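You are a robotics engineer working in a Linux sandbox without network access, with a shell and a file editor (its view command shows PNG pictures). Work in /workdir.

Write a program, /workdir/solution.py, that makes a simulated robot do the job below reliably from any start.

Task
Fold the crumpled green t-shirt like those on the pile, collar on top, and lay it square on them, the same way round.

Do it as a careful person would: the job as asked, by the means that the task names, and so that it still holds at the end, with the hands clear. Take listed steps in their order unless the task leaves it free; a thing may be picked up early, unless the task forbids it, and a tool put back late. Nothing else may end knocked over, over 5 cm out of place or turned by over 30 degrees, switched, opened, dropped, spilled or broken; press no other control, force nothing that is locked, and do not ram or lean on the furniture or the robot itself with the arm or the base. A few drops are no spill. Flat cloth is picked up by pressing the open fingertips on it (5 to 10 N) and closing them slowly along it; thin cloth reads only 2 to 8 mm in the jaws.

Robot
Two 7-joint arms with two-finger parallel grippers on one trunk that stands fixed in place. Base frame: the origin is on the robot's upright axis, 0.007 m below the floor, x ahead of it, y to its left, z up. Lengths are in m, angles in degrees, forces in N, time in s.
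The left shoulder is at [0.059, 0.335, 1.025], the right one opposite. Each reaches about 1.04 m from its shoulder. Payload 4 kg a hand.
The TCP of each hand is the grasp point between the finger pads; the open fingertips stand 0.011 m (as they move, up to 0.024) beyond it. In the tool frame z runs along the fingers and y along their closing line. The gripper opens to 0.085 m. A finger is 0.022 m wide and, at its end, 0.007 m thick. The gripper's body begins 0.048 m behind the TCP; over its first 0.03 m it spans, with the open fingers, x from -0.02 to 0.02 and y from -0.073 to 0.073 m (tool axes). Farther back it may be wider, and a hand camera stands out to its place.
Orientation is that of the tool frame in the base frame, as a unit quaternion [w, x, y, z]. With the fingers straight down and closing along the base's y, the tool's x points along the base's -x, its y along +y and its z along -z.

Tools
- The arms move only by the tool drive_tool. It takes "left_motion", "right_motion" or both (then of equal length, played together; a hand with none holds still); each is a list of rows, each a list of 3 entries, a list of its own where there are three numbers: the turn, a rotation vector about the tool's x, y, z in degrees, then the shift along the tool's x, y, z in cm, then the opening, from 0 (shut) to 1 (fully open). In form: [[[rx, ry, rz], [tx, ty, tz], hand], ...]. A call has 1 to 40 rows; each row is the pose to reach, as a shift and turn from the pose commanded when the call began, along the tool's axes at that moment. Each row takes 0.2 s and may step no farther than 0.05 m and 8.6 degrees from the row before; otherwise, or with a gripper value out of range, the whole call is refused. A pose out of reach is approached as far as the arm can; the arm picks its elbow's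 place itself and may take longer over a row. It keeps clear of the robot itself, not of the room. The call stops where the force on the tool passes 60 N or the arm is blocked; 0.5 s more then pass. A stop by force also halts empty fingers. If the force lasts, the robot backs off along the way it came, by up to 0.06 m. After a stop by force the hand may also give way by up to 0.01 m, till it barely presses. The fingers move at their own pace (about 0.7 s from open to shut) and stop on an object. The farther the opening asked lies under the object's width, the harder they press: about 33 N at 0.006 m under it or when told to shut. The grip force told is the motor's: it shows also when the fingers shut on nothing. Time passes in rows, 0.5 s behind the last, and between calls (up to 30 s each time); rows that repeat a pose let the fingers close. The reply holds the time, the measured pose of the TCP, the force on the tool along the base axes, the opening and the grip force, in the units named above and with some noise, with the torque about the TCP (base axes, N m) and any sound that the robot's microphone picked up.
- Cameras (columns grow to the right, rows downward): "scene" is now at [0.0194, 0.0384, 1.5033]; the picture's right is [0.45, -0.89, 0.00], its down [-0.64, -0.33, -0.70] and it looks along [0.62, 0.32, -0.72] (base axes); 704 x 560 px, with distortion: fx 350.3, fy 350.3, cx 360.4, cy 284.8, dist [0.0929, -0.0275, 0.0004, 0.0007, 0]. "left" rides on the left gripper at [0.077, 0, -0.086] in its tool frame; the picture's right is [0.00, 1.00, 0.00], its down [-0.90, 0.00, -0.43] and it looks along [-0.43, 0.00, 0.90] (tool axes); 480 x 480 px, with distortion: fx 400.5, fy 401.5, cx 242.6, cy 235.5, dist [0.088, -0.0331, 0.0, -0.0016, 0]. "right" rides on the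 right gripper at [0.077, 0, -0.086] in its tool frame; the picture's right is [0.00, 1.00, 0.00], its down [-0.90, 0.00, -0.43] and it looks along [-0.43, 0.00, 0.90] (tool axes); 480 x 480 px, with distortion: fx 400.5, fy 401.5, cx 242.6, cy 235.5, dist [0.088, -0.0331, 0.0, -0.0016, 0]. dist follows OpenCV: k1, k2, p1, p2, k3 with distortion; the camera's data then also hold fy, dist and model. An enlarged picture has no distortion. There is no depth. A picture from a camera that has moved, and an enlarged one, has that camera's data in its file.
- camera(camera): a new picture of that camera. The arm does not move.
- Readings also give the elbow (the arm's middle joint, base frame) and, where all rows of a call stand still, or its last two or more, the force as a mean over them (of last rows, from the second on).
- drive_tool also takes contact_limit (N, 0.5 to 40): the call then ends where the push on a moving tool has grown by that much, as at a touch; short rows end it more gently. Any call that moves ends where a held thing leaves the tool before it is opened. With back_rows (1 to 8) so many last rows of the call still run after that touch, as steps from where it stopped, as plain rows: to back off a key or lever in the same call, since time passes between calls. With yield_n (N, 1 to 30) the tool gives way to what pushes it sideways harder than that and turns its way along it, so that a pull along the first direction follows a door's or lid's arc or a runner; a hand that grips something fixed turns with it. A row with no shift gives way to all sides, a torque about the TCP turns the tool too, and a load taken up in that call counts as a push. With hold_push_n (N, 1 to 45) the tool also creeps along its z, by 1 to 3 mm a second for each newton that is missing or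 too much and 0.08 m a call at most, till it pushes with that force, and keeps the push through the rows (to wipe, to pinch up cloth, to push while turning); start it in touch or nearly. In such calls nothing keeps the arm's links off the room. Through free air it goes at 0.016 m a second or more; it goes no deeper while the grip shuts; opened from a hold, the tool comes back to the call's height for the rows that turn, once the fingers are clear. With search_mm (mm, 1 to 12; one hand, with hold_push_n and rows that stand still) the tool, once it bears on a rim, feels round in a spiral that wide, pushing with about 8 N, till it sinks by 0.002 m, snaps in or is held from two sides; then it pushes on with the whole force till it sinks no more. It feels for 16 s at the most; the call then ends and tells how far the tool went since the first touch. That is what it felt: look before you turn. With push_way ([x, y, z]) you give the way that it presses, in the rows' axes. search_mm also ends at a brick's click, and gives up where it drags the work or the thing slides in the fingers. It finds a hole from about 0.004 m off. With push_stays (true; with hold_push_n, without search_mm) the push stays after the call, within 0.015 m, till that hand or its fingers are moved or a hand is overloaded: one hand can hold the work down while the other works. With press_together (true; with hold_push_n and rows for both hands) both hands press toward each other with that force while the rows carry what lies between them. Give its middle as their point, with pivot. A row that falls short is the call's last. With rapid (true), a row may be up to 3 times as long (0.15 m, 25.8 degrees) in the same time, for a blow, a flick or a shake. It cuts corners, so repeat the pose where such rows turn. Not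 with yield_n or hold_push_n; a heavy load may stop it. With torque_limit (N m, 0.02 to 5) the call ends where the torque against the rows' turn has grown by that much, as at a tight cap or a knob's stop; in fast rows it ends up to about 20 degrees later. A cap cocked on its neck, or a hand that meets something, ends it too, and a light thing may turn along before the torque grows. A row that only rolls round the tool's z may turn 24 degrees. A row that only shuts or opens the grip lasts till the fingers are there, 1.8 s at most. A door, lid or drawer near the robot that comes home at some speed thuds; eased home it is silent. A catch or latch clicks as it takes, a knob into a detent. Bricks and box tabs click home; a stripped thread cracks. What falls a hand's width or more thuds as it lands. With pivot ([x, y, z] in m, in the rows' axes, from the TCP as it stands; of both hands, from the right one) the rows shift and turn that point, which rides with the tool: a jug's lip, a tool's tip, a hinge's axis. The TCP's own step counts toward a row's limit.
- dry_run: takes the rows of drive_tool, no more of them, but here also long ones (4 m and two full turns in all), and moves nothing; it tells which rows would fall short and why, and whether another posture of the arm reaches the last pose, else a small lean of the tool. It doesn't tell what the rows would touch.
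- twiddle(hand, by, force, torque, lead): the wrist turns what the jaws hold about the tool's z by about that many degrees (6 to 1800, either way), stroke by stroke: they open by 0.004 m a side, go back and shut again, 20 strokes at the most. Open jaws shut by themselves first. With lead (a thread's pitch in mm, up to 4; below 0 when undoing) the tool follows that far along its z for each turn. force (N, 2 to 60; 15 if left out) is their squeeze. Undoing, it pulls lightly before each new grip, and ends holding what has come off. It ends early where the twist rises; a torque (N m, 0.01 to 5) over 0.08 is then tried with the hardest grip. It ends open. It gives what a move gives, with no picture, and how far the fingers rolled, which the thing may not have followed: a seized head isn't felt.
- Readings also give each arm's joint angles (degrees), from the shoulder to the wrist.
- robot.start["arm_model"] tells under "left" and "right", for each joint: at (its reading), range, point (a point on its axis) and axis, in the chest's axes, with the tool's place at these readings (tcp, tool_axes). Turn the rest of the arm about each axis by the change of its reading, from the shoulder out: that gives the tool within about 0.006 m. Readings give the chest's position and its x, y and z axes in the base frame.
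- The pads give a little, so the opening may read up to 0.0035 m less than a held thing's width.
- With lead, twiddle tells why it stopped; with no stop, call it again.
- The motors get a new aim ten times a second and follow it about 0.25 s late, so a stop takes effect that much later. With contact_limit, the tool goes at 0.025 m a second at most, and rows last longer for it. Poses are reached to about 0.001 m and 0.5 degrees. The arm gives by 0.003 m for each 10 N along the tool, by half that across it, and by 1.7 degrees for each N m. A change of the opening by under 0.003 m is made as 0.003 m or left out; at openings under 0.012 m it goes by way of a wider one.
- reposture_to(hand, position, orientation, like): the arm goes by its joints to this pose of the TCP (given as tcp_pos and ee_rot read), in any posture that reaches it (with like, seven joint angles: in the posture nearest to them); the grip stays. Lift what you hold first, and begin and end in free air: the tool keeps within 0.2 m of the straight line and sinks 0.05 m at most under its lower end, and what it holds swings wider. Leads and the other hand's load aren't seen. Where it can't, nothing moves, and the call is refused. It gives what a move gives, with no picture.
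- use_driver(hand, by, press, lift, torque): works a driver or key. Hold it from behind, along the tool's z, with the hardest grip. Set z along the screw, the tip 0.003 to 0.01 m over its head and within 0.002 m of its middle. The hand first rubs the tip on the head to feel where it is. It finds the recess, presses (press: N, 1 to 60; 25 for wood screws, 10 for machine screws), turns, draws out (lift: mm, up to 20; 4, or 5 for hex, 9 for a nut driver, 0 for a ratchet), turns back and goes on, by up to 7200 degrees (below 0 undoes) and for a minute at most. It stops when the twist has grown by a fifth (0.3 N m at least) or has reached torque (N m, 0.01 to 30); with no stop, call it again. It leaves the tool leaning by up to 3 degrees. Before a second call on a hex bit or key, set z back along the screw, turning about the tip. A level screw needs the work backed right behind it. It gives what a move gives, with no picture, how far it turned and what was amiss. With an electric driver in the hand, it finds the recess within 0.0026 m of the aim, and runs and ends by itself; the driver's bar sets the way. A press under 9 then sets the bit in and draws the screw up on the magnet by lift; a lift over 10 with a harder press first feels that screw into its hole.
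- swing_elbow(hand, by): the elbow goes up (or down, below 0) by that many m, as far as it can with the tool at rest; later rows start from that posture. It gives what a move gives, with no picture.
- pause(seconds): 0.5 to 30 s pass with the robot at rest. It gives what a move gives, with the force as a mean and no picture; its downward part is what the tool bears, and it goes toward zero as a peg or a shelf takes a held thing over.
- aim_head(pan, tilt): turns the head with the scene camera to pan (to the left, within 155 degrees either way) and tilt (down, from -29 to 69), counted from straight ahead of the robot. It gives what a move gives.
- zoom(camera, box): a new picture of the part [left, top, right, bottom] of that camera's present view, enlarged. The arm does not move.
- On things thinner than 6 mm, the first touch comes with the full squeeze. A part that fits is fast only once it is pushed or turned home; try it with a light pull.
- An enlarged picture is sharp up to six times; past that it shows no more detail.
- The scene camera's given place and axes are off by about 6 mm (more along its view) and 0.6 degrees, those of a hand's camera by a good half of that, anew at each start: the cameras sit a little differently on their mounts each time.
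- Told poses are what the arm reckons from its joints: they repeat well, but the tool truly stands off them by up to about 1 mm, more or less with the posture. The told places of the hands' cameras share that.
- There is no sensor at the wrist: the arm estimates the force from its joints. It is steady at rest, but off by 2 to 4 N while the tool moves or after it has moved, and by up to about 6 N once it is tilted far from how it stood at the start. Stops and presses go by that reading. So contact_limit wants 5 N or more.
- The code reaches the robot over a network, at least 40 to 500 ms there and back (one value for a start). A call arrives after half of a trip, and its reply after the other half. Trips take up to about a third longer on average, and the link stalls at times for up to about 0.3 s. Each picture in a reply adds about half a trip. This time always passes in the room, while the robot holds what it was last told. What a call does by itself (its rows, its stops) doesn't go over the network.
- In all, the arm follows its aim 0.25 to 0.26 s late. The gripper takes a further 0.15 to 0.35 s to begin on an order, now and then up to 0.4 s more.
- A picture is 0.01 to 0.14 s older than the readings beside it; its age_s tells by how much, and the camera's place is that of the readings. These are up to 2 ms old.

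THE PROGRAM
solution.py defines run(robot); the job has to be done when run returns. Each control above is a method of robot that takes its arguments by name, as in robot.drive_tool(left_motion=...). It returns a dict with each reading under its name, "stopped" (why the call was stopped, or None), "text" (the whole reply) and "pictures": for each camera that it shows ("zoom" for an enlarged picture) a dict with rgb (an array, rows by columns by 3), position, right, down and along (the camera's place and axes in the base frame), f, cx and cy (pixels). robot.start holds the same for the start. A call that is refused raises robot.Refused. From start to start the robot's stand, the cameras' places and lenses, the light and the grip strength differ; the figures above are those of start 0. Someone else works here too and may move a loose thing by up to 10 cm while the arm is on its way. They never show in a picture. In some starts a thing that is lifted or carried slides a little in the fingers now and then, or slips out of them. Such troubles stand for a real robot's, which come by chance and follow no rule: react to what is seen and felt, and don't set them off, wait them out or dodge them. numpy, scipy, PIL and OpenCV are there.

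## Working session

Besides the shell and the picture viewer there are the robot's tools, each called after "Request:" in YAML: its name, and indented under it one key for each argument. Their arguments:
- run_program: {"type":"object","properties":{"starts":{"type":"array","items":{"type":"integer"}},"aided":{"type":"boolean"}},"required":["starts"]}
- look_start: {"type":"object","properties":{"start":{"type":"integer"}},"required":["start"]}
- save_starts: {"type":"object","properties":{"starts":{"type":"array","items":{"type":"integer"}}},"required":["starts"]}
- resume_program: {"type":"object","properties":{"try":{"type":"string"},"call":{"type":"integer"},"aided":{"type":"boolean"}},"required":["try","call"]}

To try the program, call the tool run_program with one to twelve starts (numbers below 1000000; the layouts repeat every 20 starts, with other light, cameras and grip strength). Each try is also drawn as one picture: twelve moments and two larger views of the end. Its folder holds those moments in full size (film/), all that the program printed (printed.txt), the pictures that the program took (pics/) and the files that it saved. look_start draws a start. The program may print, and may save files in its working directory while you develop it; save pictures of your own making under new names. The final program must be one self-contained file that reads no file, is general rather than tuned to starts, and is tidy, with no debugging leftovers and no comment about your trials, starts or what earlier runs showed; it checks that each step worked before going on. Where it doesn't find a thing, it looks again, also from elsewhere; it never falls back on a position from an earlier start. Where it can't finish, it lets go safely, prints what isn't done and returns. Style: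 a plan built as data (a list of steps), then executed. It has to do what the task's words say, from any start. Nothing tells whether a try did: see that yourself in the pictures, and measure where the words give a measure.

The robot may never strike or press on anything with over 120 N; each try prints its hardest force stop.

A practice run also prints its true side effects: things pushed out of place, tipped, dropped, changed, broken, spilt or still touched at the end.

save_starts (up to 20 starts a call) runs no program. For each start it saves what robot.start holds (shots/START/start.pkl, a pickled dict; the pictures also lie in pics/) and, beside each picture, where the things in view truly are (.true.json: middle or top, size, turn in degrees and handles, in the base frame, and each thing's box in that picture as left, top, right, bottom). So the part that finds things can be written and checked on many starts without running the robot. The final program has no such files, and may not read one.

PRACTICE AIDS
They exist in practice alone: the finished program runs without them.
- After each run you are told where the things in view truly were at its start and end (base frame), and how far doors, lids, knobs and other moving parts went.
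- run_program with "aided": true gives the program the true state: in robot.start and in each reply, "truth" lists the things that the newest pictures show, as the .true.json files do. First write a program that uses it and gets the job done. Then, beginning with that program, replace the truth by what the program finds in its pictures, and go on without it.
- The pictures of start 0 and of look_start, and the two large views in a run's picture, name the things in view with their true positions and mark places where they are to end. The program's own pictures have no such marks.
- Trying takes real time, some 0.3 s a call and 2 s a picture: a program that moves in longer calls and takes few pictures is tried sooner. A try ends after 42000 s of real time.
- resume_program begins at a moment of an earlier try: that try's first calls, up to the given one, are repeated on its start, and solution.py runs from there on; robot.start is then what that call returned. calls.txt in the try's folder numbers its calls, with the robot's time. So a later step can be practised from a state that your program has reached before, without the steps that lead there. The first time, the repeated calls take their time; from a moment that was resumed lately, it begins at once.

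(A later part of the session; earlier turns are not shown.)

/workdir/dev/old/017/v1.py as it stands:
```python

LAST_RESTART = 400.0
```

```bash
cd /workdir/dev; cat p2_vision.py
```

```text
# ---------------------------------------------------------------- pictures

CLOTH = 0.004  # how thick the flat shirt lies


class View:
    """A picture with its camera; `fix` is a small turn and shift that corrects the told mount."""

    def __init__(self, picture, fix=np.zeros(6)):
        self.picture = picture
        self.rgb = np.asarray(picture["rgb"])
        axes = np.array([picture["right"], picture["down"], picture["along"]], float)
        self.axes = Rotation.from_rotvec(fix[:3]).apply(axes)
        self.eye = np.asarray(picture["position"], float) + fix[3:]
        self.focal = np.array([picture["f"], picture.get("fy", picture["f"])], float)
        self.middle = np.array([picture["cx"], picture["cy"]], float)
        self.dist = picture.get("dist")

    def pixels(self, points):
        seen = (np.asarray(points, float) - self.eye) @ self.axes.T
        depth = np.maximum(seen[..., 2], 1e-3)
        x, y = seen[..., 0] / depth, seen[..., 1] / depth
        if self.dist is not None:
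            k1, k2, p1, p2, k3 = self.dist
            r = np.minimum(x * x + y * y, 3.0)
            gain = 1 + r * (k1 + r * (k2 + r * k3))
            a, b = np.clip(x, -2, 2), np.clip(y, -2, 2)
            x = x * gain + 2 * p1 * a * b + p2 * (r + 2 * a * a)
            y = y * gain + 2 * p2 * a * b + p1 * (r + 2 * b * b)
        return np.stack([x, y], -1) * self.focal + self.middle

    def from_above(self, grid, z):
        """The picture as a map of the level plane at height z."""
        uv = np.clip(self.pixels(at(grid.points(), z)), -9, 9999).astype(np.float32)
        return cv2.remap(self.rgb, uv[..., 0], uv[..., 1], cv2.INTER_LINEAR)

    def relevel(self, xy, z_from, z_to):
        """Where points mapped at one height lie if they really are at another."""
        share = (self.eye[2] - np.asarray(z_to)) / (self.eye[2] - np.asarray(z_from))
        return self.eye[:2] + (xy - self.eye[:2]) * np.asarray(share)[..., None]


class Grid:
    """Square cells over a rectangle, with its x upward and its y to the left."""

    def __init__(self, rect, cell):
        self.rect, self.cell = rect, cell
        self.shape = tuple(int(n) for n in 2 * rect.half / cell)

    def world(self, pixels):
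        return self.rect.world(self.rect.half - np.asarray(pixels, float)[..., ::-1] * self.cell)

    def pixels(self, xy):
        return ((self.rect.half - self.rect.local(xy)) / self.cell)[..., ::-1]

    def points(self):
        return self.world(np.stack(np.indices(self.shape)[::-1], -1))

    def filled(self, *loops):
        mask = np.zeros(self.shape, np.uint8)
        for loop in loops:
            cv2.fillPoly(mask, [np.int32(np.round(self.pixels(loop) * 8))], 1, shift=3)
        return mask > 0

    def read(self, image, xy):
        uv = self.pixels(xy)
        return ndimage.map_coordinates(image, [uv[..., 1], uv[..., 0]], order=1, mode="nearest")

    def outline(self, mask, step=0.004):
        """The anticlockwise outline of the largest patch."""
        loops, _ = cv2.findContours(np.uint8(mask), cv2.RETR_EXTERNAL, cv2.CHAIN_APPROX_NONE)
        loop = self.world(max(loops, key=cv2.contourArea)[:, 0])
        loop = ndimage.gaussian_filter1d(loop, 1.2, axis=0, mode="wrap")
        loop = resample(loop if signed_area(loop) > 0 else loop[::-1], step)
        return loop + normals(loop) * self.cell / 2


def disc(radius):
    return cv2.getStructuringElement(cv2.MORPH_ELLIPSE, (2 * int(radius) + 1,) * 2)


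def morph(mask, operation, radius):
    return cv2.morphologyEx(np.uint8(mask), operation, disc(radius)) > 0


def patches(mask, least):
    """The connected parts of a mask with at least that many cells, largest first."""
    count, labels, stats, _ = cv2.connectedComponentsWithStats(np.uint8(mask), connectivity=4)
    order = sorted(range(1, count), key=lambda k: -stats[k, cv2.CC_STAT_AREA])
    return [labels == k for k in order if stats[k, cv2.CC_STAT_AREA] >= least]


def green_mask(rgb):
    r, g, b = np.moveaxis(cv2.GaussianBlur(np.float32(rgb), (0, 0), 0.8), -1, 0)
    mask = (g > 1.1 * r + 1) & (g > 1.03 * b)
    return morph(morph(mask, cv2.MORPH_OPEN, 1), cv2.MORPH_CLOSE, 2)


Lettering = namedtuple("Lettering", "frame area")


def find_lettering(grid, image, cloth):
    """The pale print on green cloth: its area, and a frame with its lines along y and its spread as size."""
    r, g, b = np.moveaxis(np.float32(image) / np.median(image[cloth], 0), -1, 0)
    inner = ndimage.binary_fill_holes(morph(cloth, cv2.MORPH_CLOSE, 0.01 / grid.cell))
    pale = (r > 1.5) & (r > 1.3 * g) & (b > 0.98 * g) & morph(inner, cv2.MORPH_ERODE, 0.004 / grid.cell)
    groups = patches(morph(pale, cv2.MORPH_DILATE, 0.012 / grid.cell), 1)
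    spots = grid.points()[max((pale & group for group in groups), key=np.sum, default=pale)]
    if len(spots) < 20:
        return Lettering(None, 0.0)
    spread, axes = np.linalg.eigh(np.cov(spots.T))
    frame = Rect(spots.mean(0), float(bearing(axes[:, 0])), np.sqrt(np.abs(spread)))
    return Lettering(frame, len(spots) * grid.cell ** 2)


def shows_whole(lettering):
    return lettering.area > 17e-4 and bool(np.all(lettering.frame.half > [0.011, 0.026]))


def find_table(view, z, inside):
    """The rectangle of wood around a point: the one that gathers most of the wood's yellowness."""
    grid = Grid(Rect(inside, 0.0, np.array([1.0, 1.0])), 0.008)
    image = view.from_above(grid, z)
    _, g, b = np.moveaxis(cv2.GaussianBlur(np.float32(image), (0, 0), 0.8), -1, 0) + 8
    yellow, seen = np.log(g / b), image.any(-1)
    cloth = ndimage.binary_fill_holes(green_mask(image))
    near = (norm(grid.points() - inside) < 0.22) & ~cloth
    wood, room = np.median(yellow[near]), np.percentile(yellow[seen], 35)
    score = np.clip((yellow - room) / (wood - room) - 0.5, -0.3, 0.3)
    score = np.float32(np.where(cloth, 0.2, np.where(seen, score, -0.1)))
    size = score.shape[0]

    def best_box(angle):
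        turn = cv2.getRotationMatrix2D((size / 2, size / 2), -angle, 1.0)
        total = cv2.integral(cv2.warpAffine(score, turn, (size, size), borderValue=-0.1))
        mid = size // 2
        top, bottom, left, right = mid - 20, mid + 20, mid - 20, mid + 20
        for _ in range(3):
            across = total[bottom] - total[top]
            left, right = np.argmin(across[:mid]), mid + np.argmax(across[mid:])
            along = total[:, right] - total[:, left]
            top, bottom = np.argmin(along[:mid]), mid + np.argmax(along[mid:])
        high, low = (size / 2 + 0.5 - np.array([[top, left], [bottom, right]])) * grid.cell
        box = Rect(inside + turned((high + low) / 2, angle), angle, (high - low) / 2)
        return along[bottom] - along[top], box

    table = max((best_box(a) for a in np.arange(-25.0, 65.0)), key=lambda found: found[0])[1]
    rim = np.sign(table.local(view.eye)) * (np.abs(table.local(view.eye)) > table.half) * 0.008
    return Rect(table.world(-rim), table.angle, table.half - np.abs(rim))


# The shut fingers as two blocks: half their width and thickness, and how far behind the tip they begin.
FINGER_BLOCKS = ((0.011, 0.0075, 0.001), (0.0065, 0.0135, 0.007))


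def find_fingertip(view, tip, turn):
    """The pixel of the shut fingers' end, which is grey against wood or cloth; None if hidden."""
    colour = cv2.GaussianBlur(np.float32(view.rgb), (0, 0), 1.0)
    chroma, light = np.ptp(colour, axis=-1), colour.mean(-1)
    grey = (chroma < 0.42 * np.percentile(chroma, 70)) & ~green_mask(view.rgb) & (light < 1.3 * np.percentile(light, 70))
    scale = view.focal[0] / ((tip - view.eye) @ view.axes[2])
    half, play = int(0.04 * scale), int(0.04 * scale)
    expected = view.pixels(tip)

    def fingers(length):
        shape = np.zeros((2 * half + 1,) * 2, np.uint8)
        for wide, thick, begin in FINGER_BLOCKS:
            box = [[x, y, -back] for x in (-wide, wide) for y in (-thick, thick) for back in (begin, length)]
            hull = cv2.convexHull(np.int32(8 * (view.pixels(tip + turn.apply(box)) - expected + half)))
            cv2.fillConvexPoly(shape, hull, 1, shift=3)
        return shape > 0

    inside = fingers(0.022)
    around = morph(fingers(0.012), cv2.MORPH_DILATE, 0.005 * scale) & ~fingers(0.06)
    pattern = np.float32(inside / inside.sum() - around / around.sum())
    window = cv2.getRectSubPix(np.float32(grey), (2 * (half + play) + 1,) * 2, tuple(expected))
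    _, match, _, place = cv2.minMaxLoc(cv2.matchTemplate(window, pattern, cv2.TM_CCORR))
    return expected + np.array(place) - play if match > 0.6 else None


def camera_fix(sightings):
    """The mount correction that puts fingertips at the pixels where they were seen; None if none is likely."""
    spread = np.array([0.01, 0.01, 0.01, 0.006, 0.006, 0.006])

    def misfit(x):
        errors = [(View(picture, x * spread).pixels(tip) - pixel) / picture["f"] / 0.0012
                  for picture, tip, pixel in sightings]
        return np.concatenate(errors + [x])

    fit = optimize.least_squares(misfit, np.zeros(6))
    return fit.x * spread if sightings and norm(fit.fun) < 5 else None


def fit_stack(view, loop, z_foot, z_top):
    """The rectangle of a stack of shirts, with x toward the collars, from its silhouette as mapped at z_top."""
    facing = np.sum(normals(loop, 4) * unit(view.eye[:2] - loop), -1) > 0
    edge = np.where(facing[:, None], view.relevel(loop, z_top, z_foot + 0.011), view.relevel(loop, z_top, z_top - 0.016))
    first = bounding_rect(edge)
    x = optimize.least_squares(lambda x: Rect(x[:2], 100 * x[2], x[3:]).depth(edge),
                               np.r_[first.centre, first.angle / 100, first.half], loss="cauchy", f_scale=0.002).x
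    core = Rect(x[:2], 100 * x[2], x[3:])
    low, high = np.percentile(core.local(edge), [0.5, 99.5], axis=0)
    turns = [Rect(core.world((low + high) / 2), wrap(core.angle + 90 * k), (high - low)[::(-1) ** k] / 2)
             for k in range(4)]

    def notch(rect):
        along, across = rect.local(edge).T
        return rect.half[0] - np.mean(along[(along > 0) & (np.abs(across) < 0.025)])

    return max((rect for rect in turns if rect.half[0] >= rect.half[1]), key=notch)


def track_stack(view, loop, z_foot, z_top, stack):
    """Where a stack of known size has got to, and by how much its silhouette misses that."""
    def misfit(x):
        edges = view.relevel(loop[:, None], z_top, np.linspace(z_foot + 0.008, x[3], 12))
        return Rect(x[:2], 100 * x[2], stack.half - 0.004).depth(edges).max(1)

    middle = view.relevel(loop.mean(0), z_top, (z_foot + z_top) / 2)
    fit = min((optimize.least_squares(misfit, np.r_[middle, (stack.angle + turn) / 100, z_top - 0.015],
                                      loss="cauchy", f_scale=0.005) for turn in (0, 20, -20)), key=lambda fit: fit.cost)
    return Rect(fit.x[:2], 100 * fit.x[2], stack.half), float(np.median(np.abs(fit.fun)))


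def relief(views, grid, levels):
    """For each cell, the level at which the grain of the cloth agrees best between views from along a line."""
    line = unit(grid.pixels(views[-1].eye) - grid.pixels(views[0].eye))

    def grain(view, z):
        light = cv2.GaussianBlur(np.log(np.float32(view.from_above(grid, z)).sum(-1) + 8), (0, 0), 1.4)
        slope = np.stack(np.gradient(light)[::-1], -1) @ line
        return slope / np.sqrt(cv2.GaussianBlur(slope ** 2, (0, 0), 3) + 1e-5)

    discord = [cv2.GaussianBlur(np.var([grain(view, z) for view in views], 0), (0, 0), 8) for z in levels]
    return levels[cv2.medianBlur(np.uint8(np.argmin(discord, 0)), 15)]


class Sight(namedtuple("Sight", "view grid image mask outline z")):
    """The shirt as seen on the table, whose top is at height z."""

    def lettering(self):
        return find_lettering(self.grid, self.image, self.mask)

    def gaps(self, xy):
        """How far points lie from the outline."""
        return cKDTree(self.outline).query(xy)[0]

    def covers(self, xy):
        return self.grid.read(np.float32(self.grid.filled(self.outline)), xy) > 0.5

    def inward(self, point, depth):
        """A spot that far inside the cloth from a point of its outline."""
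        cloth = self.grid.points()[self.mask]
        return point + depth * unit(cloth[norm(cloth - point) < 0.05].mean(0) - point)

    def bulges(self):
        """How far each point of the outline stands out from those around it."""
        chord = (np.roll(self.outline, 8, 0) + np.roll(self.outline, -8, 0)) / 2
        return np.sum((self.outline - chord) * normals(self.outline, 8), -1)

    def plumb_outline(self, radius):
        """The outline as it would be from straight above, for edges that are rounded with that radius."""
        facing, ray = normals(self.outline, 4), at(self.outline, self.z) - self.view.eye
        slant = np.sum(ray[:, :2] * facing, -1) / -ray[:, 2]
        return self.outline - facing * (radius * (slant + np.hypot(1, slant) - 1) - CLOTH * slant)[:, None]


def find_cloth(view, grid, z, *hidden):
    """The largest piece of green cloth on a surface at height z, outside the `hidden` loops; None if there is none."""
    image = view.from_above(grid, z + CLOTH)
    found = patches(green_mask(image) & ~grid.filled(*hidden), 0.012 / grid.cell ** 2)
    return Sight(view, grid, image, found[0], grid.outline(found[0]), z) if found else None


class Scan:
    """A stack of shirts in three views from above; z is the height at which it was felt before it had a load."""

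    def __init__(self, views, stack, z):
        self.views, self.z = views, z
        self.inner, self.outer = (Grid(stack._replace(half=stack.half + more), 0.001) for more in (-0.02, 0.07))
        self.heights = relief(views, self.inner, z + np.arange(-0.026, 0.07, 0.002))

    def cloth(self, view, height):
        sight = find_cloth(view, self.outer, self.z + height - CLOTH)
        if sight is None:
            raise Setback("the pile is not where it was")
        return sight

    def chest(self, height):
        """The frame of the print on top, which lies that much higher than z."""
        lettering = self.cloth(self.views[1], height).lettering()
        if not shows_whole(lettering):
            raise Setback("the print does not show whole on top of the pile")
        return lettering.frame

    def reach(self, start, way, height):
        """How far the cloth reaches from a point in one direction, as seen from the best place for that side."""
        view = max(self.views, key=lambda view: view.eye[:2] @ way)
        return np.max((self.cloth(view, height).outline - start) @ way)
```

```bash
cd /workdir/dev; cat p2b_shirt.py p3_arms.py
```

```text
# ---------------------------------------------------------------- the shirt's shape

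# The flat shirt in its own frame: x toward the collar, 0 at the two points of the neck.
NECK, SLEEVE, CUFF, ARMPIT, HEM = np.array([[0.0, 0.054], [-0.123, 0.248], [-0.204, 0.189],
                                            [-0.197, 0.153], [-0.43, 0.157]])
MIRROR = np.array([1.0, -1.0])
HALF_PATTERN = np.array([[-0.021, 0.01], [-0.014, 0.034], NECK, [-0.022, 0.086], SLEEVE, CUFF, ARMPIT, HEM])
PATTERN = np.vstack([HALF_PATTERN, HALF_PATTERN[::-1] * MIRROR])
CHEST, MIDDLE = np.array([[-0.118, 0.0], [-0.22, 0.0]])

Match = namedtuple("Match", "frame score")


class Pattern:
    """An outline that can be looked for in what is seen, also where only a part of it lies open."""

    def __init__(self, polygon, corners):
        self.loop = resample(polygon, 0.004)
        self.normals = normals(self.loop, 3)
        self.grid = Grid(Rect(np.array([-0.2, 0.0]), 0.0, np.array([0.4, 0.4])), 0.004)
        self.nearest = cKDTree(self.loop).query(self.grid.points())[1]
        self.flanks = (cKDTree(self.loop).query(corners)[1][:, None, None]
                       + np.array([[-1], [1]]) * np.array([3, 5, 7])) % len(self.loop)

    def compare(self, points, facing, slack):
        """For points in the pattern's frame: how far outside they lie, its normal, and their agreement."""
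        cell = np.clip(np.int32(self.grid.pixels(points) + 0.5), 0, self.grid.shape[0] - 1)
        index = self.nearest[cell[..., 1], cell[..., 0]]
        away, normal = points - self.loop[index], self.normals[index]
        agree = np.exp(-0.5 * (norm(away) / slack) ** 2 + 8 * (np.sum(facing * normal, -1) - 1))
        return np.sum(away * normal, -1), normal, agree

    def settle(self, points, facing, centres, angles, weights=1.0):
        """Moves trial frames till the edges that agree with the pattern lie on it."""
        for slack in (0.016, 0.012, 0.009, 0.007):
            own = turned(points - centres[:, None], -angles[:, None])
            outside, normal, agree = self.compare(own, turned(facing, -angles[:, None]), slack)
            agree = agree * weights + 1e-9
            pivot = np.sum(own * agree[..., None], 1) / agree.sum(1)[:, None]
            lever = np.sum(turned(own - pivot[:, None], 90.0) * normal, -1) / 0.1
            slopes = np.concatenate([normal, lever[..., None]], -1)
            weighted = np.swapaxes(slopes * agree[..., None], 1, 2)
            step = np.linalg.solve(weighted @ slopes + 0.3 * np.eye(3), weighted @ outside[..., None])[..., 0]
            turn = np.degrees(step[:, 2] / 0.1)
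            centres = centres + turned(pivot + step[:, :2] - turned(pivot, turn), angles)
            angles = angles + turn
        return centres, angles

    def find(self, outline, expected=None):
        """The frame in which most of the outline, and of its corners, is the pattern's; the score is in m."""
        points, facing = outline[::2], normals(outline, 3)[::2]
        own, own_facing = self.loop[::2], self.normals[::2]
        differences = bearing(facing)[:, None] - bearing(own_facing)
        low, cell, size = points.mean(0) - 0.48, 0.012, 80
        centres, angles = [], np.arange(0.0, 360.0, 4.0)
        for angle in angles:
            i, j = np.nonzero(np.abs(wrap(differences - angle)) < 14)
            cells = np.clip(np.int32((points[i] - turned(own[j], angle) - low) / cell + 0.5), 0, size - 1)
            votes = np.bincount(cells @ [size, 1], minlength=size * size).reshape(size, size)
            votes = cv2.GaussianBlur(np.float32(votes), (3, 3), 0.7)
            peaks = votes * (votes >= cv2.dilate(votes, np.ones((5, 5))))
            centres += [low + cell * np.array(divmod(k, size)) for k in np.argpartition(-peaks.ravel(), 3)[:3]]
        centres, angles = self.settle(points, facing, np.array(centres), np.repeat(angles, 3))
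        outside, _, agree = self.compare(turned(points - centres[:, None], -angles[:, None]),
                                         turned(facing, -angles[:, None]), 0.007)
        flanks = centres[:, None, None, None] + turned(self.loop[self.flanks], angles[:, None, None, None])
        gaps, index = cKDTree(outline).query(flanks)
        alike = np.sum(normals(outline, 3)[index] * turned(self.normals[self.flanks], angles[:, None, None, None]), -1)
        corners = np.exp(-0.5 * (gaps / 0.009) ** 2 + 6 * (alike - 1)).mean(-1).min(-1).sum(-1)
        scores = 0.008 * (agree.sum(1) - np.clip((outside - 0.012) / 0.05, 0, 1).sum(1)) + 0.1 * corners
        if expected is not None:
            astray = norm(centres + turned(MIDDLE, angles) - expected.world(MIDDLE))
            scores = scores + 0.2 * (astray < 0.08) * (np.abs(wrap(angles - expected.angle)) < 20)
        best = np.argmax(scores)
        return Match(Rect(centres[best], wrap(angles[best]), None), scores[best])

    def near(self, outline, frame, spot, reach=0.08):
        """The frame that fits the outline best around one spot of the pattern."""
        weights = np.exp(-0.5 * (norm(frame.local(outline) - spot) / reach) ** 2)
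        centres, angles = self.settle(outline, normals(outline, 3), frame.centre[None], np.array([frame.angle]), weights)
        return Rect(centres[0], angles[0], None)


def both_sides(*points):
    return np.array([point * flip for point in points for flip in (1.0, MIRROR)])


SHIRT = Pattern(PATTERN, both_sides(NECK, SLEEVE, CUFF, ARMPIT, HEM))


# ---------------------------------------------------------------- arms

ARM_AXIS = {"left": np.array([0.06, 0.33]), "right": np.array([0.06, -0.33])}
SHOULDER_Z = 1.025
UPPER_ARM, FOREARM, WRIST_TO_TIP = 0.4208, 0.3143, 0.3335
TIP_BEYOND_TCP = 0.024
CAMERA_FROM_TIP = np.array([0.077, 0.0, -0.11])
FULL_GAP = 0.085
WRIST_NEAR, WRIST_FAR, WRIST_BEND, WRIST_ROLL = 0.29, 0.718, 108.0, 140.0
OUT_OF_REACH = 500.0

# tip: the end of the shut fingers. heading: where the camera's side points. lean: the way and
# the angle by which the fingers point off the vertical. gap: the opening in m.
Pose = namedtuple("Pose", "tip heading lean gap")


def finger_axis(lean):
    angle = np.radians(norm(lean))
    return at(unit(lean) * np.sin(angle)[..., None], -np.cos(angle))


def tool_turn(pose):
    return (Rotation.from_rotvec([pose.lean[1], -pose.lean[0], 0.0], degrees=True)
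            * Rotation.from_euler("xz", [180.0, pose.heading], degrees=True))


def pose_of(tip, turn, gap):
    axis = turn.apply(UP)
    lean = unit(axis[:2]) * np.degrees(np.arccos(np.clip(-axis[2], -1, 1)))
    upright = Rotation.from_rotvec([lean[1], -lean[0], 0.0], degrees=True).inv() * turn
    return Pose(tip, float(bearing(upright.apply([1.0, 0, 0]))), lean, gap)


def azimuth(hand, xy):
    """The direction of the arm's plane when its hand is over xy."""
    return bearing(np.asarray(xy)[..., :2] - ARM_AXIS[hand])


def arm_shape(hand, tip, lean):
    """Elbow and wrist with the elbow up, the wrist's distance from the shoulder and its bend."""
    axis = finger_axis(lean)
    wrist = tip - WRIST_TO_TIP * axis
    shoulder = at(ARM_AXIS[hand], SHOULDER_Z)
    out = wrist - shoulder
    span = norm(out)
    rise = np.arccos(np.clip((UPPER_ARM ** 2 + span ** 2 - FOREARM ** 2) / (2 * UPPER_ARM * span), -1, 1))
    slope = np.arctan2(out[..., 2], norm(out[..., :2])) + rise
    elbow = shoulder + UPPER_ARM * at(unit(out[..., :2]) * np.cos(slope)[..., None], np.sin(slope))
    bend = np.degrees(np.arccos(np.clip(np.sum(unit(wrist - elbow) * axis, -1), -1, 1)))
    return elbow, wrist, span, bend


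def strain(hand, tip, lean):
    """By how many m a pose lies outside what the arm does with ease."""
    _, _, span, bend = arm_shape(hand, tip, lean)
    return (np.maximum(span - WRIST_FAR, 0) + np.maximum(WRIST_NEAR - span, 0)
            + 0.004 * np.maximum(bend - WRIST_BEND, 0))


def within_reach(hand, pose):
    """The pose with the least added lean that lets the arm reach it."""
    if strain(hand, pose.tip, pose.lean) == 0:
        return pose
    extra = np.arange(-60.0, 105.0, 0.5)
    leans = pose.lean + extra[:, None] * toward(azimuth(hand, pose.tip))
    return pose._replace(lean=leans[np.argmin(strain(hand, pose.tip, leans) + 3e-4 * np.abs(extra))])


@lru_cache(maxsize=None)
def least_leans(z, most):
    """By distance in cm and by the lean's angle to the arm's plane in 5 degree steps: the least lean that reaches."""
    radii, leans = np.arange(0.0, 1.2, 0.01)[:, None], np.arange(0.0, most + 1, 3.0)
    tips = at(ARM_AXIS["left"] + radii[..., None, None] * toward(0.0), z)
    fine = strain("left", tips, leans[:, None] * toward(np.arange(0.0, 91, 5))[:, None]) == 0
    return np.where(fine.any(-1) & (radii > 0.3), leans[fine.argmax(-1)], OUT_OF_REACH)


def lean_needed(hand, xy, z, off=0.0, most=96):
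    """The lean that reaching over xy at height z takes, if it is `off` degrees out of the arm's plane."""
    radius = np.minimum(np.int32(norm(np.asarray(xy)[..., :2] - ARM_AXIS[hand]) * 100 + 1), 119)
    return least_leans(round(float(z), 2), most)[radius, np.int32(off / 5 + 0.5)]


# Balls (x, y, z from the tip in the tool's axes, and radius) that cover gripper, cameras and wrist.
HAND_BALLS = np.array([[0, 0, -0.015, 0.02], [0, 0, -0.05, 0.03], [0, 0.025, -0.09, 0.035],
                       [0, -0.025, -0.09, 0.035], [0, 0, -0.14, 0.045], [0.077, 0, -0.115, 0.025],
                       [-0.05, 0, -0.13, 0.03], [0.055, 0.02, -0.185, 0.035], [0.055, -0.02, -0.185, 0.035],
                       [0, 0, -0.2, 0.042], [0, 0, -0.26, 0.045], [0, 0, -0.33, 0.06]])
BODY_RADII = np.r_[HAND_BALLS[:, 3], np.full(12, 0.065)]


def body_balls(hand, pose):
    """The middles of the balls that cover hand and arm."""
    elbow, wrist, _, _ = arm_shape(hand, pose.tip, pose.lean)
    links = np.vstack([np.linspace(at(ARM_AXIS[hand], SHOULDER_Z), elbow, 6), np.linspace(elbow, wrist, 6)])
    return np.vstack([pose.tip + tool_turn(pose).apply(HAND_BALLS[:, :3]), links])


def clearance(poses):
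    """The free space between the two arms."""
    a, b = (body_balls(hand, poses[hand]) for hand in HANDS)
    return float(np.min(norm(a[:, None] - b) - BODY_RADII[:, None] - BODY_RADII))


def outward(xy):
    """The direction halfway between those of the two arms."""
    return (azimuth("left", xy) + azimuth("right", xy)) / 2


def kept_apart(poses):
    """Both poses in reach, with the wrists leaned away from each other as far as the arms need."""
    poses = {hand: within_reach(hand, pose) for hand, pose in poses.items()}
    for _ in range(7):
        if not -0.08 < clearance(poses) < 0.028:
            break
        poses = max(({**poses, hand: within_reach(hand, pose._replace(lean=pose.lean + step))}
                     for hand, pose in poses.items()
                     for step in 8 * toward(bearing(poses[OTHER[hand]].tip - pose.tip) + np.array([-60, 0, 60]))),
                    key=clearance)
    return poses


def between(hand, start, end, share, swing):
    """A pose on the way from one to another: straight, or swung round the arm's upright axis."""
    tip = start.tip + share * (end.tip - start.tip)
    if swing:
        a, b = start.tip[:2] - ARM_AXIS[hand], end.tip[:2] - ARM_AXIS[hand]
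        angle, radius = bearing(a) + share * (bearing(b) - bearing(a)), norm(a) + share * (norm(b) - norm(a))
        tip = at(ARM_AXIS[hand] + radius * toward(angle), tip[2])
    first, last = (azimuth(hand, p.tip) + wrap(p.heading - azimuth(hand, p.tip)) for p in (start, end))
    lean = sum(weight * turned(p.lean, azimuth(hand, tip) - azimuth(hand, p.tip))
               for weight, p in ((1 - share, start), (share, end)))
    return Pose(tip, first + share * (last - first), lean, end.gap)


def stay_apart(legs):
    """Whether the arms also keep clear of each other on the way from each of the legs to the next."""
    return all(clearance({hand: within_reach(hand, between(hand, start[hand], end[hand], share, False)) for hand in HANDS})
               > 0.007 for start, end in zip(legs, legs[1:]) for share in (0.25, 0.5, 0.75))


def shifted(pose, by, **changes):
    return pose._replace(tip=pose.tip + by, **changes)


def park_pose(hand):
    tip = at(ARM_AXIS[hand] + 0.4 * toward(62.0 * SIDE[hand]), 1.03)
    return Pose(tip, float(azimuth(hand, tip)), np.zeros(2), 0.05)


class Arms:
    """Moves the hands through poses given in the base frame."""

    def __init__(self, robot):
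        self.robot = robot
        self.state = robot.start
        self.pose = {hand: self.measured(hand, FULL_GAP) for hand in HANDS}

    def call(self, control, **arguments):
        reply = getattr(self.robot, control)(**arguments)
        if "left_tcp_pos" in reply:
            self.state = reply
        return reply

    def measured(self, hand, gap):
        w, x, y, z = self.state[hand + "_ee_rot"]
        turn = Rotation.from_quat([x, y, z, w])
        return pose_of(self.state[hand + "_tcp_pos"] + TIP_BEYOND_TCP * turn.apply(UP), turn, gap)

    def locate(self, *hands):
        """Takes the measured place of the fingertips as the one that later moves start from."""
        for hand in hands:
            self.pose[hand] = self.pose[hand]._replace(tip=self.measured(hand, 0.0).tip)

    def width(self, hand):
        return self.state[hand + "_width"]

    def force(self, hand):
        return np.array(self.state[hand + "_wrist_force"], float)

    def rows(self, legs, speed, swing):
        """Poses 0.2 s apart along legs, each leg a dict of the poses that it ends in."""
        hands = [hand for hand in HANDS if any(hand in leg for leg in legs)]
        now, rows = {hand: self.pose[hand] for hand in hands}, []
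        for leg in legs:
            goal = {hand: leg.get(hand, now[hand]) for hand in hands}
            pace = leg.get("speed", speed)

            def on_way(share):
                return {hand: within_reach(hand, between(hand, now[hand], goal[hand], share, swing))
                        for hand in hands}

            shares = np.linspace(0, 1, 13)
            marks = [on_way(share) for share in shares]
            effort = np.zeros(len(shares) - 1) + 1e-6
            for hand in hands:
                turns = Rotation.concatenate([tool_turn(mark[hand]) for mark in marks])
                angles = np.degrees((turns[:-1].inv() * turns[1:]).magnitude())
                steps = norm(np.diff([mark[hand].tip for mark in marks], axis=0))
                effort = np.maximum.reduce([effort, steps / (0.2 * pace), angles / max(6.5, 28 * pace)])
            run = np.r_[0, np.cumsum(effort)]
            count = max(int(np.ceil(run[-1])), leg.get("rows", 1))
            rows += [on_way(share) for share in np.interp(np.linspace(0, run[-1], count + 1)[1:], run, shares)]
            now = goal
        return rows

    def least_clearance(self, rows):
        return min(clearance({**self.pose, **row}) for row in rows[::-2])

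    def move(self, *legs, speed=0.22, swing=False, **options):
        """Runs the legs; tells whether a touch that was asked for ended them."""
        rows = self.rows(legs, speed, swing)
        if self.least_clearance(rows) < min(0.005, clearance(self.pose) - 0.005):
            raise Setback("the arms would be in each other's way")
        for first in range(0, len(rows), 40):
            part, motions, rapid = rows[first:first + 40], {}, False
            for hand in part[0]:
                poses = [self.pose[hand]] + [row[hand] for row in part]
                turns = Rotation.concatenate([tool_turn(pose) for pose in poses])
                places = [pose.tip for pose in poses] - TIP_BEYOND_TCP * turns.apply(UP)
                tcp, turn = places[0], turns[0]
                rapid |= bool(norm(np.diff(places, axis=0)).max() > 0.0495
                              or np.degrees((turns[:-1].inv() * turns[1:]).magnitude()).max() > 8.4)
                motions[hand + "_motion"] = [
                    [spin.tolist(), shift.tolist(), min(float(row[hand].gap / FULL_GAP), 1.0)] for spin, shift, row in
                    zip((turn.inv() * turns[1:]).as_rotvec(degrees=True), 100 * turn.inv().apply(places[1:] - tcp), part)]
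            stopped = self.call("drive_tool", **motions, **options, **({"rapid": True} if rapid else {}))["stopped"]
            for hand, pose in part[-1].items():
                reached = self.measured(hand, pose.gap)
                astray = np.degrees((tool_turn(pose).inv() * tool_turn(reached)).magnitude())
                short = (norm(reached.tip - pose.tip) > 0.012 or astray > 4) and norm(self.force(hand)) < 8
                self.pose[hand] = reached if stopped or short else pose
            if stopped and "contact_limit" not in options:
                raise Setback("a move was stopped: " + stopped)
            if stopped:
                return True
        return False

    def straighten(self, hand):
        """Parks an arm with the elbow up and the wrist in the middle of its range."""
        pose = park_pose(hand)
        x, y, z, w = (float(v) for v in tool_turn(pose).as_quat())
        self.call("reposture_to", hand=hand, position=(pose.tip + TIP_BEYOND_TCP * UP).tolist(),
                  orientation=[w, x, y, z], like=[-SIDE[hand] * pose.heading, 13, 0, 90, 0, 77, 0])
        self.pose[hand] = self.measured(hand, self.pose[hand].gap)
```

```bash
cd /workdir/dev; cat p4_cell.py; cat dbg.py v1.py
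```

```text
# ---------------------------------------------------------------- planning what two hands carry

FREE, CARRY, DRAPE, GENTLE = 0.5, 0.24, 0.17, 0.1
PINCH_GAP = 0.04
HANGING = 0.54  # held this high by any point, the shirt is clear of the table
STEEPEST = 51
SQUARELY, ROUGHLY, ANY_WAY = 24, 72, 90

# order: the hands on the first and the second spot.
Grip = namedtuple("Grip", "cost order poses")
# A way of laying cloth down, in a frame of its own. way: the two held points at each stage, with their heights
# over the table. cover: where the cloth ends. tilt: how far the fingers lean toward the cloth at the end.
# later: roughly how awkward the next step is, for an array of frames. fits: whether it can be done, for one frame.
Lay = namedtuple("Lay", "way cover speed tilt later fits", defaults=(None, lambda frame: True))
Carry = namedtuple("Carry", "grip legs frame lay")
Lane = namedtuple("Lane", "cost start end")


def drape_way(held, trail, length, drag, end=0.012):
    """Stages that lay hanging cloth down foot first; it comes to lie along `trail` from the two held points."""
    stages = ((length + drag + 0.01, length + 0.025), (drag + 0.03, end + 0.02), (0.0, end))
    return np.array([at(held + trail * back, height) for back, height in stages])


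def skew(pairs):
    """By what angle pairs of points, the left hand's first, are turned from lying side by side before the robot."""
    return np.abs(wrap(bearing(pairs[..., 0, :] - pairs[..., 1, :]) - outward(pairs.mean(-2)) - 90))


def skew_cost(pairs):
    """How awkward it is for the arms that one hand stands behind the other."""
    angle = skew(pairs)
    return (0.002 * angle ** 2 + 0.7 * np.maximum(angle - 55, 0)) * 0.35 / norm(pairs[..., 0, :] - pairs[..., 1, :])


def swing_to(grip, pair):
    """By how much the hands turn together from a grip to a pair of points."""
    first, second = (grip.poses[hand].tip for hand in grip.order)
    return wrap(bearing(pair[..., 0, :] - pair[..., 1, :]) - bearing(first - second))


class Planner:
    """Chooses grips, and places to lay cloth down, on a table at height z with one area to keep off."""

    def __init__(self, table, z, keep_off):
        self.table, self.z, self.keep_off = table, z, keep_off

    def room(self, xy):
        return np.minimum(self.table.depth(xy), -self.keep_off.depth(xy))

    def lane(self, hand):
        """The best free stretch along which a hand can trail the shirt, so that both hands reach its foot."""
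        ends, other = Grid(self.table, 0.02).points().reshape(-1, 1, 1, 2), OTHER[hand]
        back, lengths = -SIDE[hand] * toward(np.arange(30.0, 151, 5))[:, None], np.array([0.58, 0.53, 0.48])
        starts, feet, parked = ends + lengths[:, None] * back, ends + 0.45 * back, park_pose(other).tip[:2]
        cost = (500 * (lengths[0] - lengths) + lean_needed(hand, ends, self.z) + lean_needed(other, feet, self.z)
                + 0.4 * lean_needed(hand, starts, self.z + HANGING + 0.08, most=90)
                + 0.2 * lean_needed(hand, feet, self.z, most=STEEPEST))
        for weight, wanted, space in ((3000, 0.1, self.room(ends)), (3000, 0.11, self.room((ends + feet) / 2)),
                                      (3000, 0.15, self.room(feet)), (3000, 0.24, norm(starts - parked)),
                                      (600, 0.33, norm(feet - parked)), (600, 0.48, norm(ends - ARM_AXIS[hand])),
                                      (600, 0.44, norm(feet - ARM_AXIS[other])), (300, 0.12, self.table.depth(starts))):
            cost = cost + weight * np.maximum(wanted - space, 0)
        best = np.unravel_index(np.argmin(cost), cost.shape)
        return Lane(cost[best], starts[best], ends[best[0], 0, 0])

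    def pinch_poses(self, hand, spot, line, play, gap):
        """Poses that put both fingertips on a spot and shut them across `line`, give or take `play` degrees.

        There is one list, easiest first, for each way round that the hand can stand."""
        arm, tip = float(azimuth(hand, spot)), at(spot, self.z)
        leans = np.arange(-27.0, STEEPEST + 1, 3.0)
        if play == ANY_WAY:
            ways = [[(roll, 0.0) for roll in (0.0, -35.0, 35.0, -70.0, 70.0)]]
        else:
            ways = [[(wrap(line - arm + back) + askew, askew) for askew in range(-play, play + 1, 12)]
                    for back in (0, 180)]
        lists = []
        for rolls in ways:
            found = []
            for roll, askew in rolls:
                heading = arm + roll
                fine = leans[(strain(hand, tip, leans[:, None] * toward(heading)) == 0) & (abs(roll) < WRIST_ROLL)]
                found += [(abs(lean) + 0.1 * abs(roll) + 1.3 * abs(askew), Pose(tip, heading, lean * toward(heading), gap))
                          for lean in fine[(fine - min(fine, key=abs, default=0.0)) % 9 == 0]]
            lists.append(sorted(found, key=lambda option: option[0])[:12])
        return [found for found in lists if found]

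    def grips(self, spots, play, gap=PINCH_GAP, orders=(HANDS, HANDS[::-1])):
        """The different ways in which the two hands can pinch two spots with the arms apart, easiest first."""
        line, grips = float(bearing(spots[1] - spots[0])), []
        for order in orders:
            for options in product(*(self.pinch_poses(hand, spot, line, play, gap) for hand, spot in zip(order, spots))):
                a, b = (np.array([body_balls(hand, pose) for _, pose in own]) for hand, own in zip(order, options))
                space = (norm(a[:, None, :, None] - b[:, None]) - BODY_RADII[:, None] - BODY_RADII).min((2, 3))
                costs = np.add.outer(*([cost for cost, _ in own] for own in options)) + 600 * np.maximum(0.04 - space, 0)
                i, j = np.unravel_index(np.argmin(costs + OUT_OF_REACH * (space < 0.015)), costs.shape)
                if space[i, j] >= 0.015:
                    grips.append(Grip(costs[i, j], order, dict(zip(order, (options[0][i][1], options[1][j][1])))))
        return sorted(grips, key=lambda grip: grip.cost)

    def grip_costs(self, pairs, play):
        """Roughly how awkward pairs of spots are to pinch, the first of each by the left hand."""
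        line, cost = bearing(pairs[..., 0, :] - pairs[..., 1, :]), skew_cost(pairs)
        for k, hand in enumerate(HANDS):
            spot = pairs[..., k, :] + 0.02 * unit(pairs[..., k, :] - ARM_AXIS[hand])
            off = np.abs(wrap(line - azimuth(hand, spot), 180.0)) * (play != ANY_WAY)
            cost = cost + np.min([lean_needed(hand, spot, self.z, np.maximum(off - askew, 0), STEEPEST) + 1.3 * askew
                                  for askew in range(0, play, 18)], 0)
        return cost

    def lay_costs(self, order, lay, frames):
        """How awkward a lay is in each of many frames."""
        room = self.room(frames.each(lay.cover)).min(-1)
        cost = 400 * np.maximum(0.05 - room, 0) + 8000 * np.maximum(0.015 - room, 0) + lay.later(frames)
        ways = np.stack([frames.each(lay.way[:, order.index(hand)]) for hand in HANDS], -2)
        for k, hand in enumerate(HANDS):
            cost = cost + 300 * np.maximum(0.42 - norm(ways[..., k, :] - ARM_AXIS[hand]).min(-1), 0)
            for stage, height in enumerate(lay.way[:, k, 2]):
                weight, most = (0.7, STEEPEST) if height < 0.08 else (0.25, 96)
                cost = cost + weight * lean_needed(hand, ways[..., stage, k, :], self.z + height, most=most)
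        return cost + skew_cost(ways[..., [0, -1], :, :]).sum(-1)

    def leg(self, order, tips, headings, leans, speed):
        """A leg to two points with the arms apart; None if they can't get there."""
        poses = kept_apart({hand: Pose(*parts, 0.0) for hand, *parts in zip(order, tips, headings, leans)})
        if clearance(poses) > 0.013 and all(self.can_take(hand, pose) for hand, pose in poses.items()):
            return {**poses, "speed": speed}
        return None

    def lay_legs(self, order, headings, lay, frame):
        way = at(frame.world(lay.way[..., :2]), self.z + lay.way[..., 2])
        tilt, legs = lay.tilt * unit((way[-2] - way[-1]).mean(0)[:2]), []
        for stage in reversed(range(len(way))):
            legs.insert(0, self.leg(order, way[stage], headings, [tilt * (stage >= len(way) - 2)] * 2, lay.speed))
            if legs[0] is None:
                return None
        return legs

    def legs(self, grip, rise, lay, frame):
        """From a grip up by `rise`, over with the hands turning as one, and along the lay; None if the arms can't."""
        start, headings, leans, _ = (np.array(part) for part in zip(*(grip.poses[hand] for hand in grip.order)))
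        goal = at(frame.world(lay.way[0, :, :2]), self.z + lay.way[0, :, 2])
        swing = swing_to(grip, goal)
        laying = self.lay_legs(grip.order, headings + swing, lay, frame)
        if laying is None:
            return None
        while norm(rise[:2]) > 0.01 and any(lean_needed(hand, tip, tip[2]) > 70
                                            for hand, tip in zip(grip.order, start + rise)):
            rise = rise * [0.6, 0.6, 1.0]
        marks = [(start + 0.15 * rise, 0.0, GENTLE), (start + rise, 0.0, CARRY)]
        for share, speed in ((0.25, CARRY), (0.5, CARRY), (0.7, CARRY), (0.88, DRAPE)):
            middle = (1 - share) * (start.mean(0) + rise) + share * goal.mean(0)
            span = (1 - share) * norm(start[0] - start[1]) + share * norm(goal[0, :2] - goal[1, :2])
            half = at(span / 2 * toward(bearing(start[0] - start[1]) + share * swing), 0.0)
            marks.append(([middle + half, middle - half], share, speed))
        lifting = [self.leg(grip.order, tips, headings + share * swing, (1 - share) * turned(leans, share * swing), speed)
                   for tips, share, speed in marks]
        settling = [{**laying[0], "speed": 0.06}, {**laying[0], "rows": 2}]
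        return lifting + settling + laying[1:] if all(lifting) and stay_apart(lifting + laying) else None

    def can_take(self, hand, pose):
        return (strain(hand, pose.tip, pose.lean) < 0.002 and abs(pose.heading - azimuth(hand, pose.tip)) < WRIST_ROLL + 5
                and (body_balls(hand, pose)[:, 2] - BODY_RADII)[2:].min() > self.z + 0.004)

    def carry(self, grips, rise, lays):
        """The grip, the place and the legs that do one of the lays with most ease; None if none can be done."""
        places = Grid(self.table, 0.025).points().reshape(-1, 2)
        farther = np.maximum(*(norm(places - axis) for axis in ARM_AXIS.values()))
        places, trials = places[(self.room(places) > 0.02) & (farther < 1.2)], []
        for order, lay in product(sorted({grip.order for grip in grips}), lays):
            turns = np.arange(-80.0, 105.0, 8.0) + 90.0 * SIDE[order[0]] - bearing(np.subtract(*lay.way[0]))
            origins = places[:, None] - turned(lay.way[-1, :, :2].mean(0), turns)
            costs = self.lay_costs(order, lay, Rect(origins, turns, None))
            ends = origins[:, :, None, None] + turned(lay.way[[0, -1], :, :2], turns[:, None, None])
            for grip in (grip for grip in grips if grip.order == order):
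                swing = swing_to(grip, ends)
                rolls = [np.abs(grip.poses[hand].heading + swing - azimuth(hand, ends[..., k, :]))
                         for k, hand in enumerate(order)]
                turning = 0.06 * np.abs(swing) + 3 * np.maximum(np.maximum(*rolls) - WRIST_ROLL + 15, 0)
                trials.append((grip, lay, origins, turns, costs + grip.cost + turning.max(-1)))
        for _ in range(60 if trials else 0):
            grip, lay, origins, turns, costs = min(trials, key=lambda trial: trial[-1].min())
            i, j = np.unravel_index(np.argmin(costs), costs.shape)
            frame = Rect(origins[i, j], turns[j], None)
            legs = self.room(frame.world(lay.cover)).min() > 0 and self.legs(grip, rise, lay, frame)
            if legs and lay.fits(frame):
                LOG("plan", _, "cost %.0f" % costs[i, j], "skew", -80 + 8 * j, grip.order, "tilt", lay.tilt, "grip %.0f" % grip.cost)  # dbg
                return Carry(grip, legs, frame, lay)
            if _ < 2: LOG("rejected cost %.0f" % costs[i, j], -80 + 8 * j, "room %.3f" % self.room(frame.world(lay.cover)).min(), bool(legs))  # dbg
            costs[norm(places - places[i]) < 0.07, j] += OUT_OF_REACH
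            costs[:, max(j - 1, 0):j + 2] += 4
        return None



# ---- development logging
import time as _time, json as _json, pickle as _pickle, traceback as _tb
np.set_printoptions(precision=3, suppress=True, linewidth=220, **({'legacy': '1.25'} if np.__version__ >= '2' else {}))
_logf = open("log.txt", "w")
def LOG(*a):
    print(*a, file=_logf, flush=True)
_call = Arms.call
_N = [0]; TRUTH = {}
def _logged(self, control, **k):
    t = _time.time(); c = self.state["clock"]
    r = _call(self, control, **k); _N[0] += 1
    hs = [h for h in HANDS if h + "_motion" in k or k.get("hand") == h]
    n = len(k[hs[0] + "_motion"]) if control == "drive_tool" else 0
    opt = {a: b for a, b in k.items() if not a.endswith("_motion")} if control == "drive_tool" else ""
    LOG("#%d t=%.0f %s rows %d real %.0f sim %.1f %s %s" % (_N[0], self.state["clock"], control, n, _time.time() - t, self.state["clock"] - c, opt or "", (r.get("stopped") or "")[:70]))
    for h in hs:
        m = self.measured(h, 0)
        LOG("     ", h[0], m.tip, "hd %.0f ln %.0f" % (m.heading, norm(m.lean)), "w %.4f" % r[h + "_width"], "F", r[h + "_wrist_force"], "g", r[h + "_gripper_force"], "j", [round(j) for j in r[h + "_joint angles"]])
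    for line in r.get("text", "").split("\n"):
        if line and not line.startswith(("clock", "left", "right", "chest", "head", "stopped", "pictures", "taken")) and "of its own" not in line: LOG("      >", line[:200])
    piles = [(x["centre"], x["yaw"] + 90) for x in r.get("truth") or [] if x["name"].startswith("folded")]
    if piles: TRUTH["pile"] = piles
    for x in r.get("truth") or []:
        if x["name"] == "green t-shirt" and control in ("zoom", "camera"):
            TRUTH["shirt"] = x; LOG("      truth", x["own_corners"], x["neck"], x["lies_open"], x["top_z"], {a: b for a, b in x.items() if a not in ("own_corners", "neck", "lies_open", "top_z", "name", "box", "centre", "corners")} or "")
    return r
Arms.call = _logged
def SAVE(name, im):
    cv2.imwrite("d%03d_%s.jpg" % (_N[0], name), np.ascontiguousarray(im[..., ::-1]), [cv2.IMWRITE_JPEG_QUALITY, 92])
def DUMP(name, obj):
    _pickle.dump(obj, open("k%03d_%s.pkl" % (_N[0], name), "wb"))

_move = Arms.move
def _moved(self, *legs, **k):
    r = _move(self, *legs, **k)
    e = {h[0]: np.round(1000 * (self.measured(h, 0).tip - self.pose[h].tip)) for h in HANDS}
    if max(norm(v) for v in e.values()) > 3: LOG("      err mm", e)
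    return r
Arms.move = _moved
import os as _os, re as _re
START = int((_re.findall(r"start(\d+)", _os.getcwd()) or [0])[-1])


def SHOW(name, s, frame=None, spots=(), text=""):
    g = Grid(Rect((s.outline.min(0) + s.outline.max(0)) / 2, s.grid.rect.angle, np.array([.28, .3])), 0.001); im = s.view.from_above(g, s.z + 0.004)
    if frame is not None:
        for p in resample(frame.world(PATTERN), 0.012): cv2.circle(im, tuple(int(v) for v in g.pixels(p)), 1, (255, 255, 255), -1)
    for p in spots: cv2.circle(im, tuple(int(v) for v in g.pixels(p)), 4, (255, 0, 0), -1)
    cv2.putText(im, text, (5, im.shape[0] - 10), 0, 1, (255, 255, 0), 2)
    SAVE(name, im)
def AIR(b):
    SAVE("air", View(b.zoom(np.array([b.arms.pose[h].tip + d * UP for h in HANDS for d in (0.06, b.z - 0.03 - b.arms.pose[h].tip[2])]), 40)).rgb)
def OWN(frame):
    return "own " + str(frame.local(np.array(TRUTH["shirt"]["own_corners"] + [TRUTH["shirt"]["neck"]])).round(3).tolist()) if "shirt" in TRUTH else ""
def TOP():
    t = sorted(TRUTH["pile"], key=lambda x: -x[0][2])[0]; return Rect(np.array(t[0][:2]), t[1], np.array([.1145, .0945]))
def CORNERS(side=1):
    if "shirt" not in TRUTH or "pile" not in TRUTH: return ""
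    T = TOP(); c = T.local(np.array(TRUTH["shirt"]["corners"])) * [1, side]
    c = [c[np.argmax(c @ d)] for d in ([1, 1], [-1, 1], [1, -1], [-1, -1])]
    return "nearC %s nearW %s farC %s farW %s neck %s h %d" % (*[np.int32(1000 * p) for p in c], np.int32(1000 * T.local(np.array(TRUTH["shirt"]["neck"])) * [1, side]), 1000 * (TRUTH["shirt"]["top_z"] - max(x[0][2] for x in TRUTH["pile"]) - 0.0105))
def FINAL(job, name):
    b = job.bench; im = job.loaded.views[1].from_above(job.loaded.outer, b.pile_top + 0.015)
    SAVE(name, im)
    SAVE("side", View(b.zoom(at(b.pile._replace(half=b.pile.half + .04).corners(), b.pile_top))).rgb)
    LOG(name, CORNERS(getattr(b, "side", 1)), "seen %.3f" % job.thickness().max())
def LASTFOLD(c, cost):
    grip, legs, pile, lay = c; sw = swing_to(grip, pile.world(lay.way[0, :, :2]))
    LOG("last fold cost %.0f grip %.0f swing %.0f tilt %d side %d" % (cost, grip.cost, sw, lay.tilt, np.sign(lay.way[-1, 0, 1])), grip.order, "askew", [round(wrap(legs[-1][h].heading - pile.angle)) for h in grip.order], "leans", *[np.round([turned(leg[h].lean, -a) for h in grip.order]).ravel() for leg, a in ((grip.poses, pile.angle - sw), (legs[-3], pile.angle), (legs[-1], pile.angle))])
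def CAP(job):
    if job.bench.arms.state["clock"] > LAST_RESTART + 40: raise GiveUp("dev time cap")
_run = run
def run(robot):
    try:
        _run(robot)
    except Exception as e:
        LOG(_tb.format_exc()); print("CRASH", repr(e)[:100])

LAST_RESTART = 300.0
ZIGS = dict(
    A=[(.16, .34, 0), (.15, .325, 0), (.041, .245, .02), (-.074, .15, .02), (-.064, .145, .02)],
    B=[(.245, .34, 0), (.245, .325, 0), (.225, .205, 0), (.006, .2, 0), (-.074, .15, .005), (-.064, .145, .005)],
    C=[(.19, .34, 0), (.185, .325, 0), (.125, .225, 0), (.09, .212, 0), (0, .207, 0), (-.074, .15, .005), (-.064, .145, .005)],
    F=[(.16, .34, 0), (.15, .325, 0), (.085, .25, 0), (.016, .24, 0), (-.07, .15, .005), (-.06, .145, .005)],
    K=[(.245, .34, 0), (.245, .325, 0), (.225, .205, 0), (.15, .2, 0), (.06, .165, 0), (-.075, .16, .005), (-.03, .145, .005)],
    L=[(.19, .34, 0), (.18, .325, 0), (.11, .25, .03), (.05, .228, .045), (0, .21, .035), (-.074, .15, .01), (-.064, .145, .01)])
TUNE = dict(zig=ZIGS["A"])
STARTS = [3000, 3001, 3002, 3003, 3004, 3005, 3006, 3009, 2014, 2019, 107, 2009]
_k = STARTS.index(START) if START in STARTS else START % 12
_carry = Bench.carry
def _carry2(b, sight, plan, thickness=0.003, least=(SOME_CLOTH,) * 2):
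    if plan.lay.cover is not None or getattr(b, "tried", 0): return _carry(b, sight, plan, thickness, least)
    arms, order = b.arms, plan.grip.order
    b.pinch(plan.grip.poses, sight.outline.mean(0), thickness, dict(zip(order, least)))
    b.tried = 1
    arms.move(*plan.legs[:6])
    side = np.sign(plan.lay.way[-1, 0, 1]); along = plan.lay.way[-1, :, 0] - [0.001, -0.001]; last = LastFold(b, plan.frame); usual = TUNE["zig"]
    headings = [plan.legs[-1][h].heading for h in order]; up = []
    names = list(ZIGS); names = names[_k % 6:] + names[:_k % 6]
    if _k >= 6: names = names[::-1]
    for name in names + names[:3]:
        TUNE["zig"] = ZIGS[name]; lay = last.lay(along, side); TUNE["zig"] = usual
        legs = b.planner().lay_legs(order, headings, lay, plan.frame)
        if not legs: LOG("zig", name, "impossible"); continue
        try:
            arms.move(*up, {**legs[0], "speed": 0.12}, {**legs[0], "rows": 3}, *legs[1:-3])
            SAVE("far" + name, View(b.zoom(at(b.pile._replace(half=b.pile.half + .06).corners(), b.pile_top))).rgb)
            LOG("far", name, "own", np.int32(1000 * np.c_[TOP().local(np.array(TRUTH["shirt"]["own_corners"])) * [1, side], np.array(TRUTH["shirt"]["own_corners"])[:, 2] - b.pile_top]).tolist() if "shirt" in TRUTH else "")
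            arms.move(*legs[-3:])
        except Setback as e: LOG("zig", name, e); continue
        SAVE("zig" + name, View(b.zoom(at(b.pile._replace(half=b.pile.half + .06).corners(), b.pile_top))).rgb)
        LOG("zig", name, CORNERS(side), "w", [arms.width(h) for h in order])
        way = lay.way[[-1, -1, -1]].copy(); way[:, :, 1] = 0.04 * side; way[:, :, 2] = last.height + 0.2
        up = (b.planner().lay_legs(order, headings, lay._replace(way=way, speed=0.15, tilt=0.0), plan.frame) or [legs[2]])[:1]
    onward = turned(np.subtract(*plan.lay.way[[-1, -2], 1, :2]), plan.frame.angle)
    b.let_go(*HANDS, away=0.035 * unit(onward)); b.park(); b.side = side
Bench.carry = _carry2
def _inspect2(job):
    try: Job.inspect(job)
    except Setback as e: LOG("would be SETBACK", e)
PLAN = [s._replace(action=_inspect2) if s.action is Job.inspect else s for s in PLAN]
```

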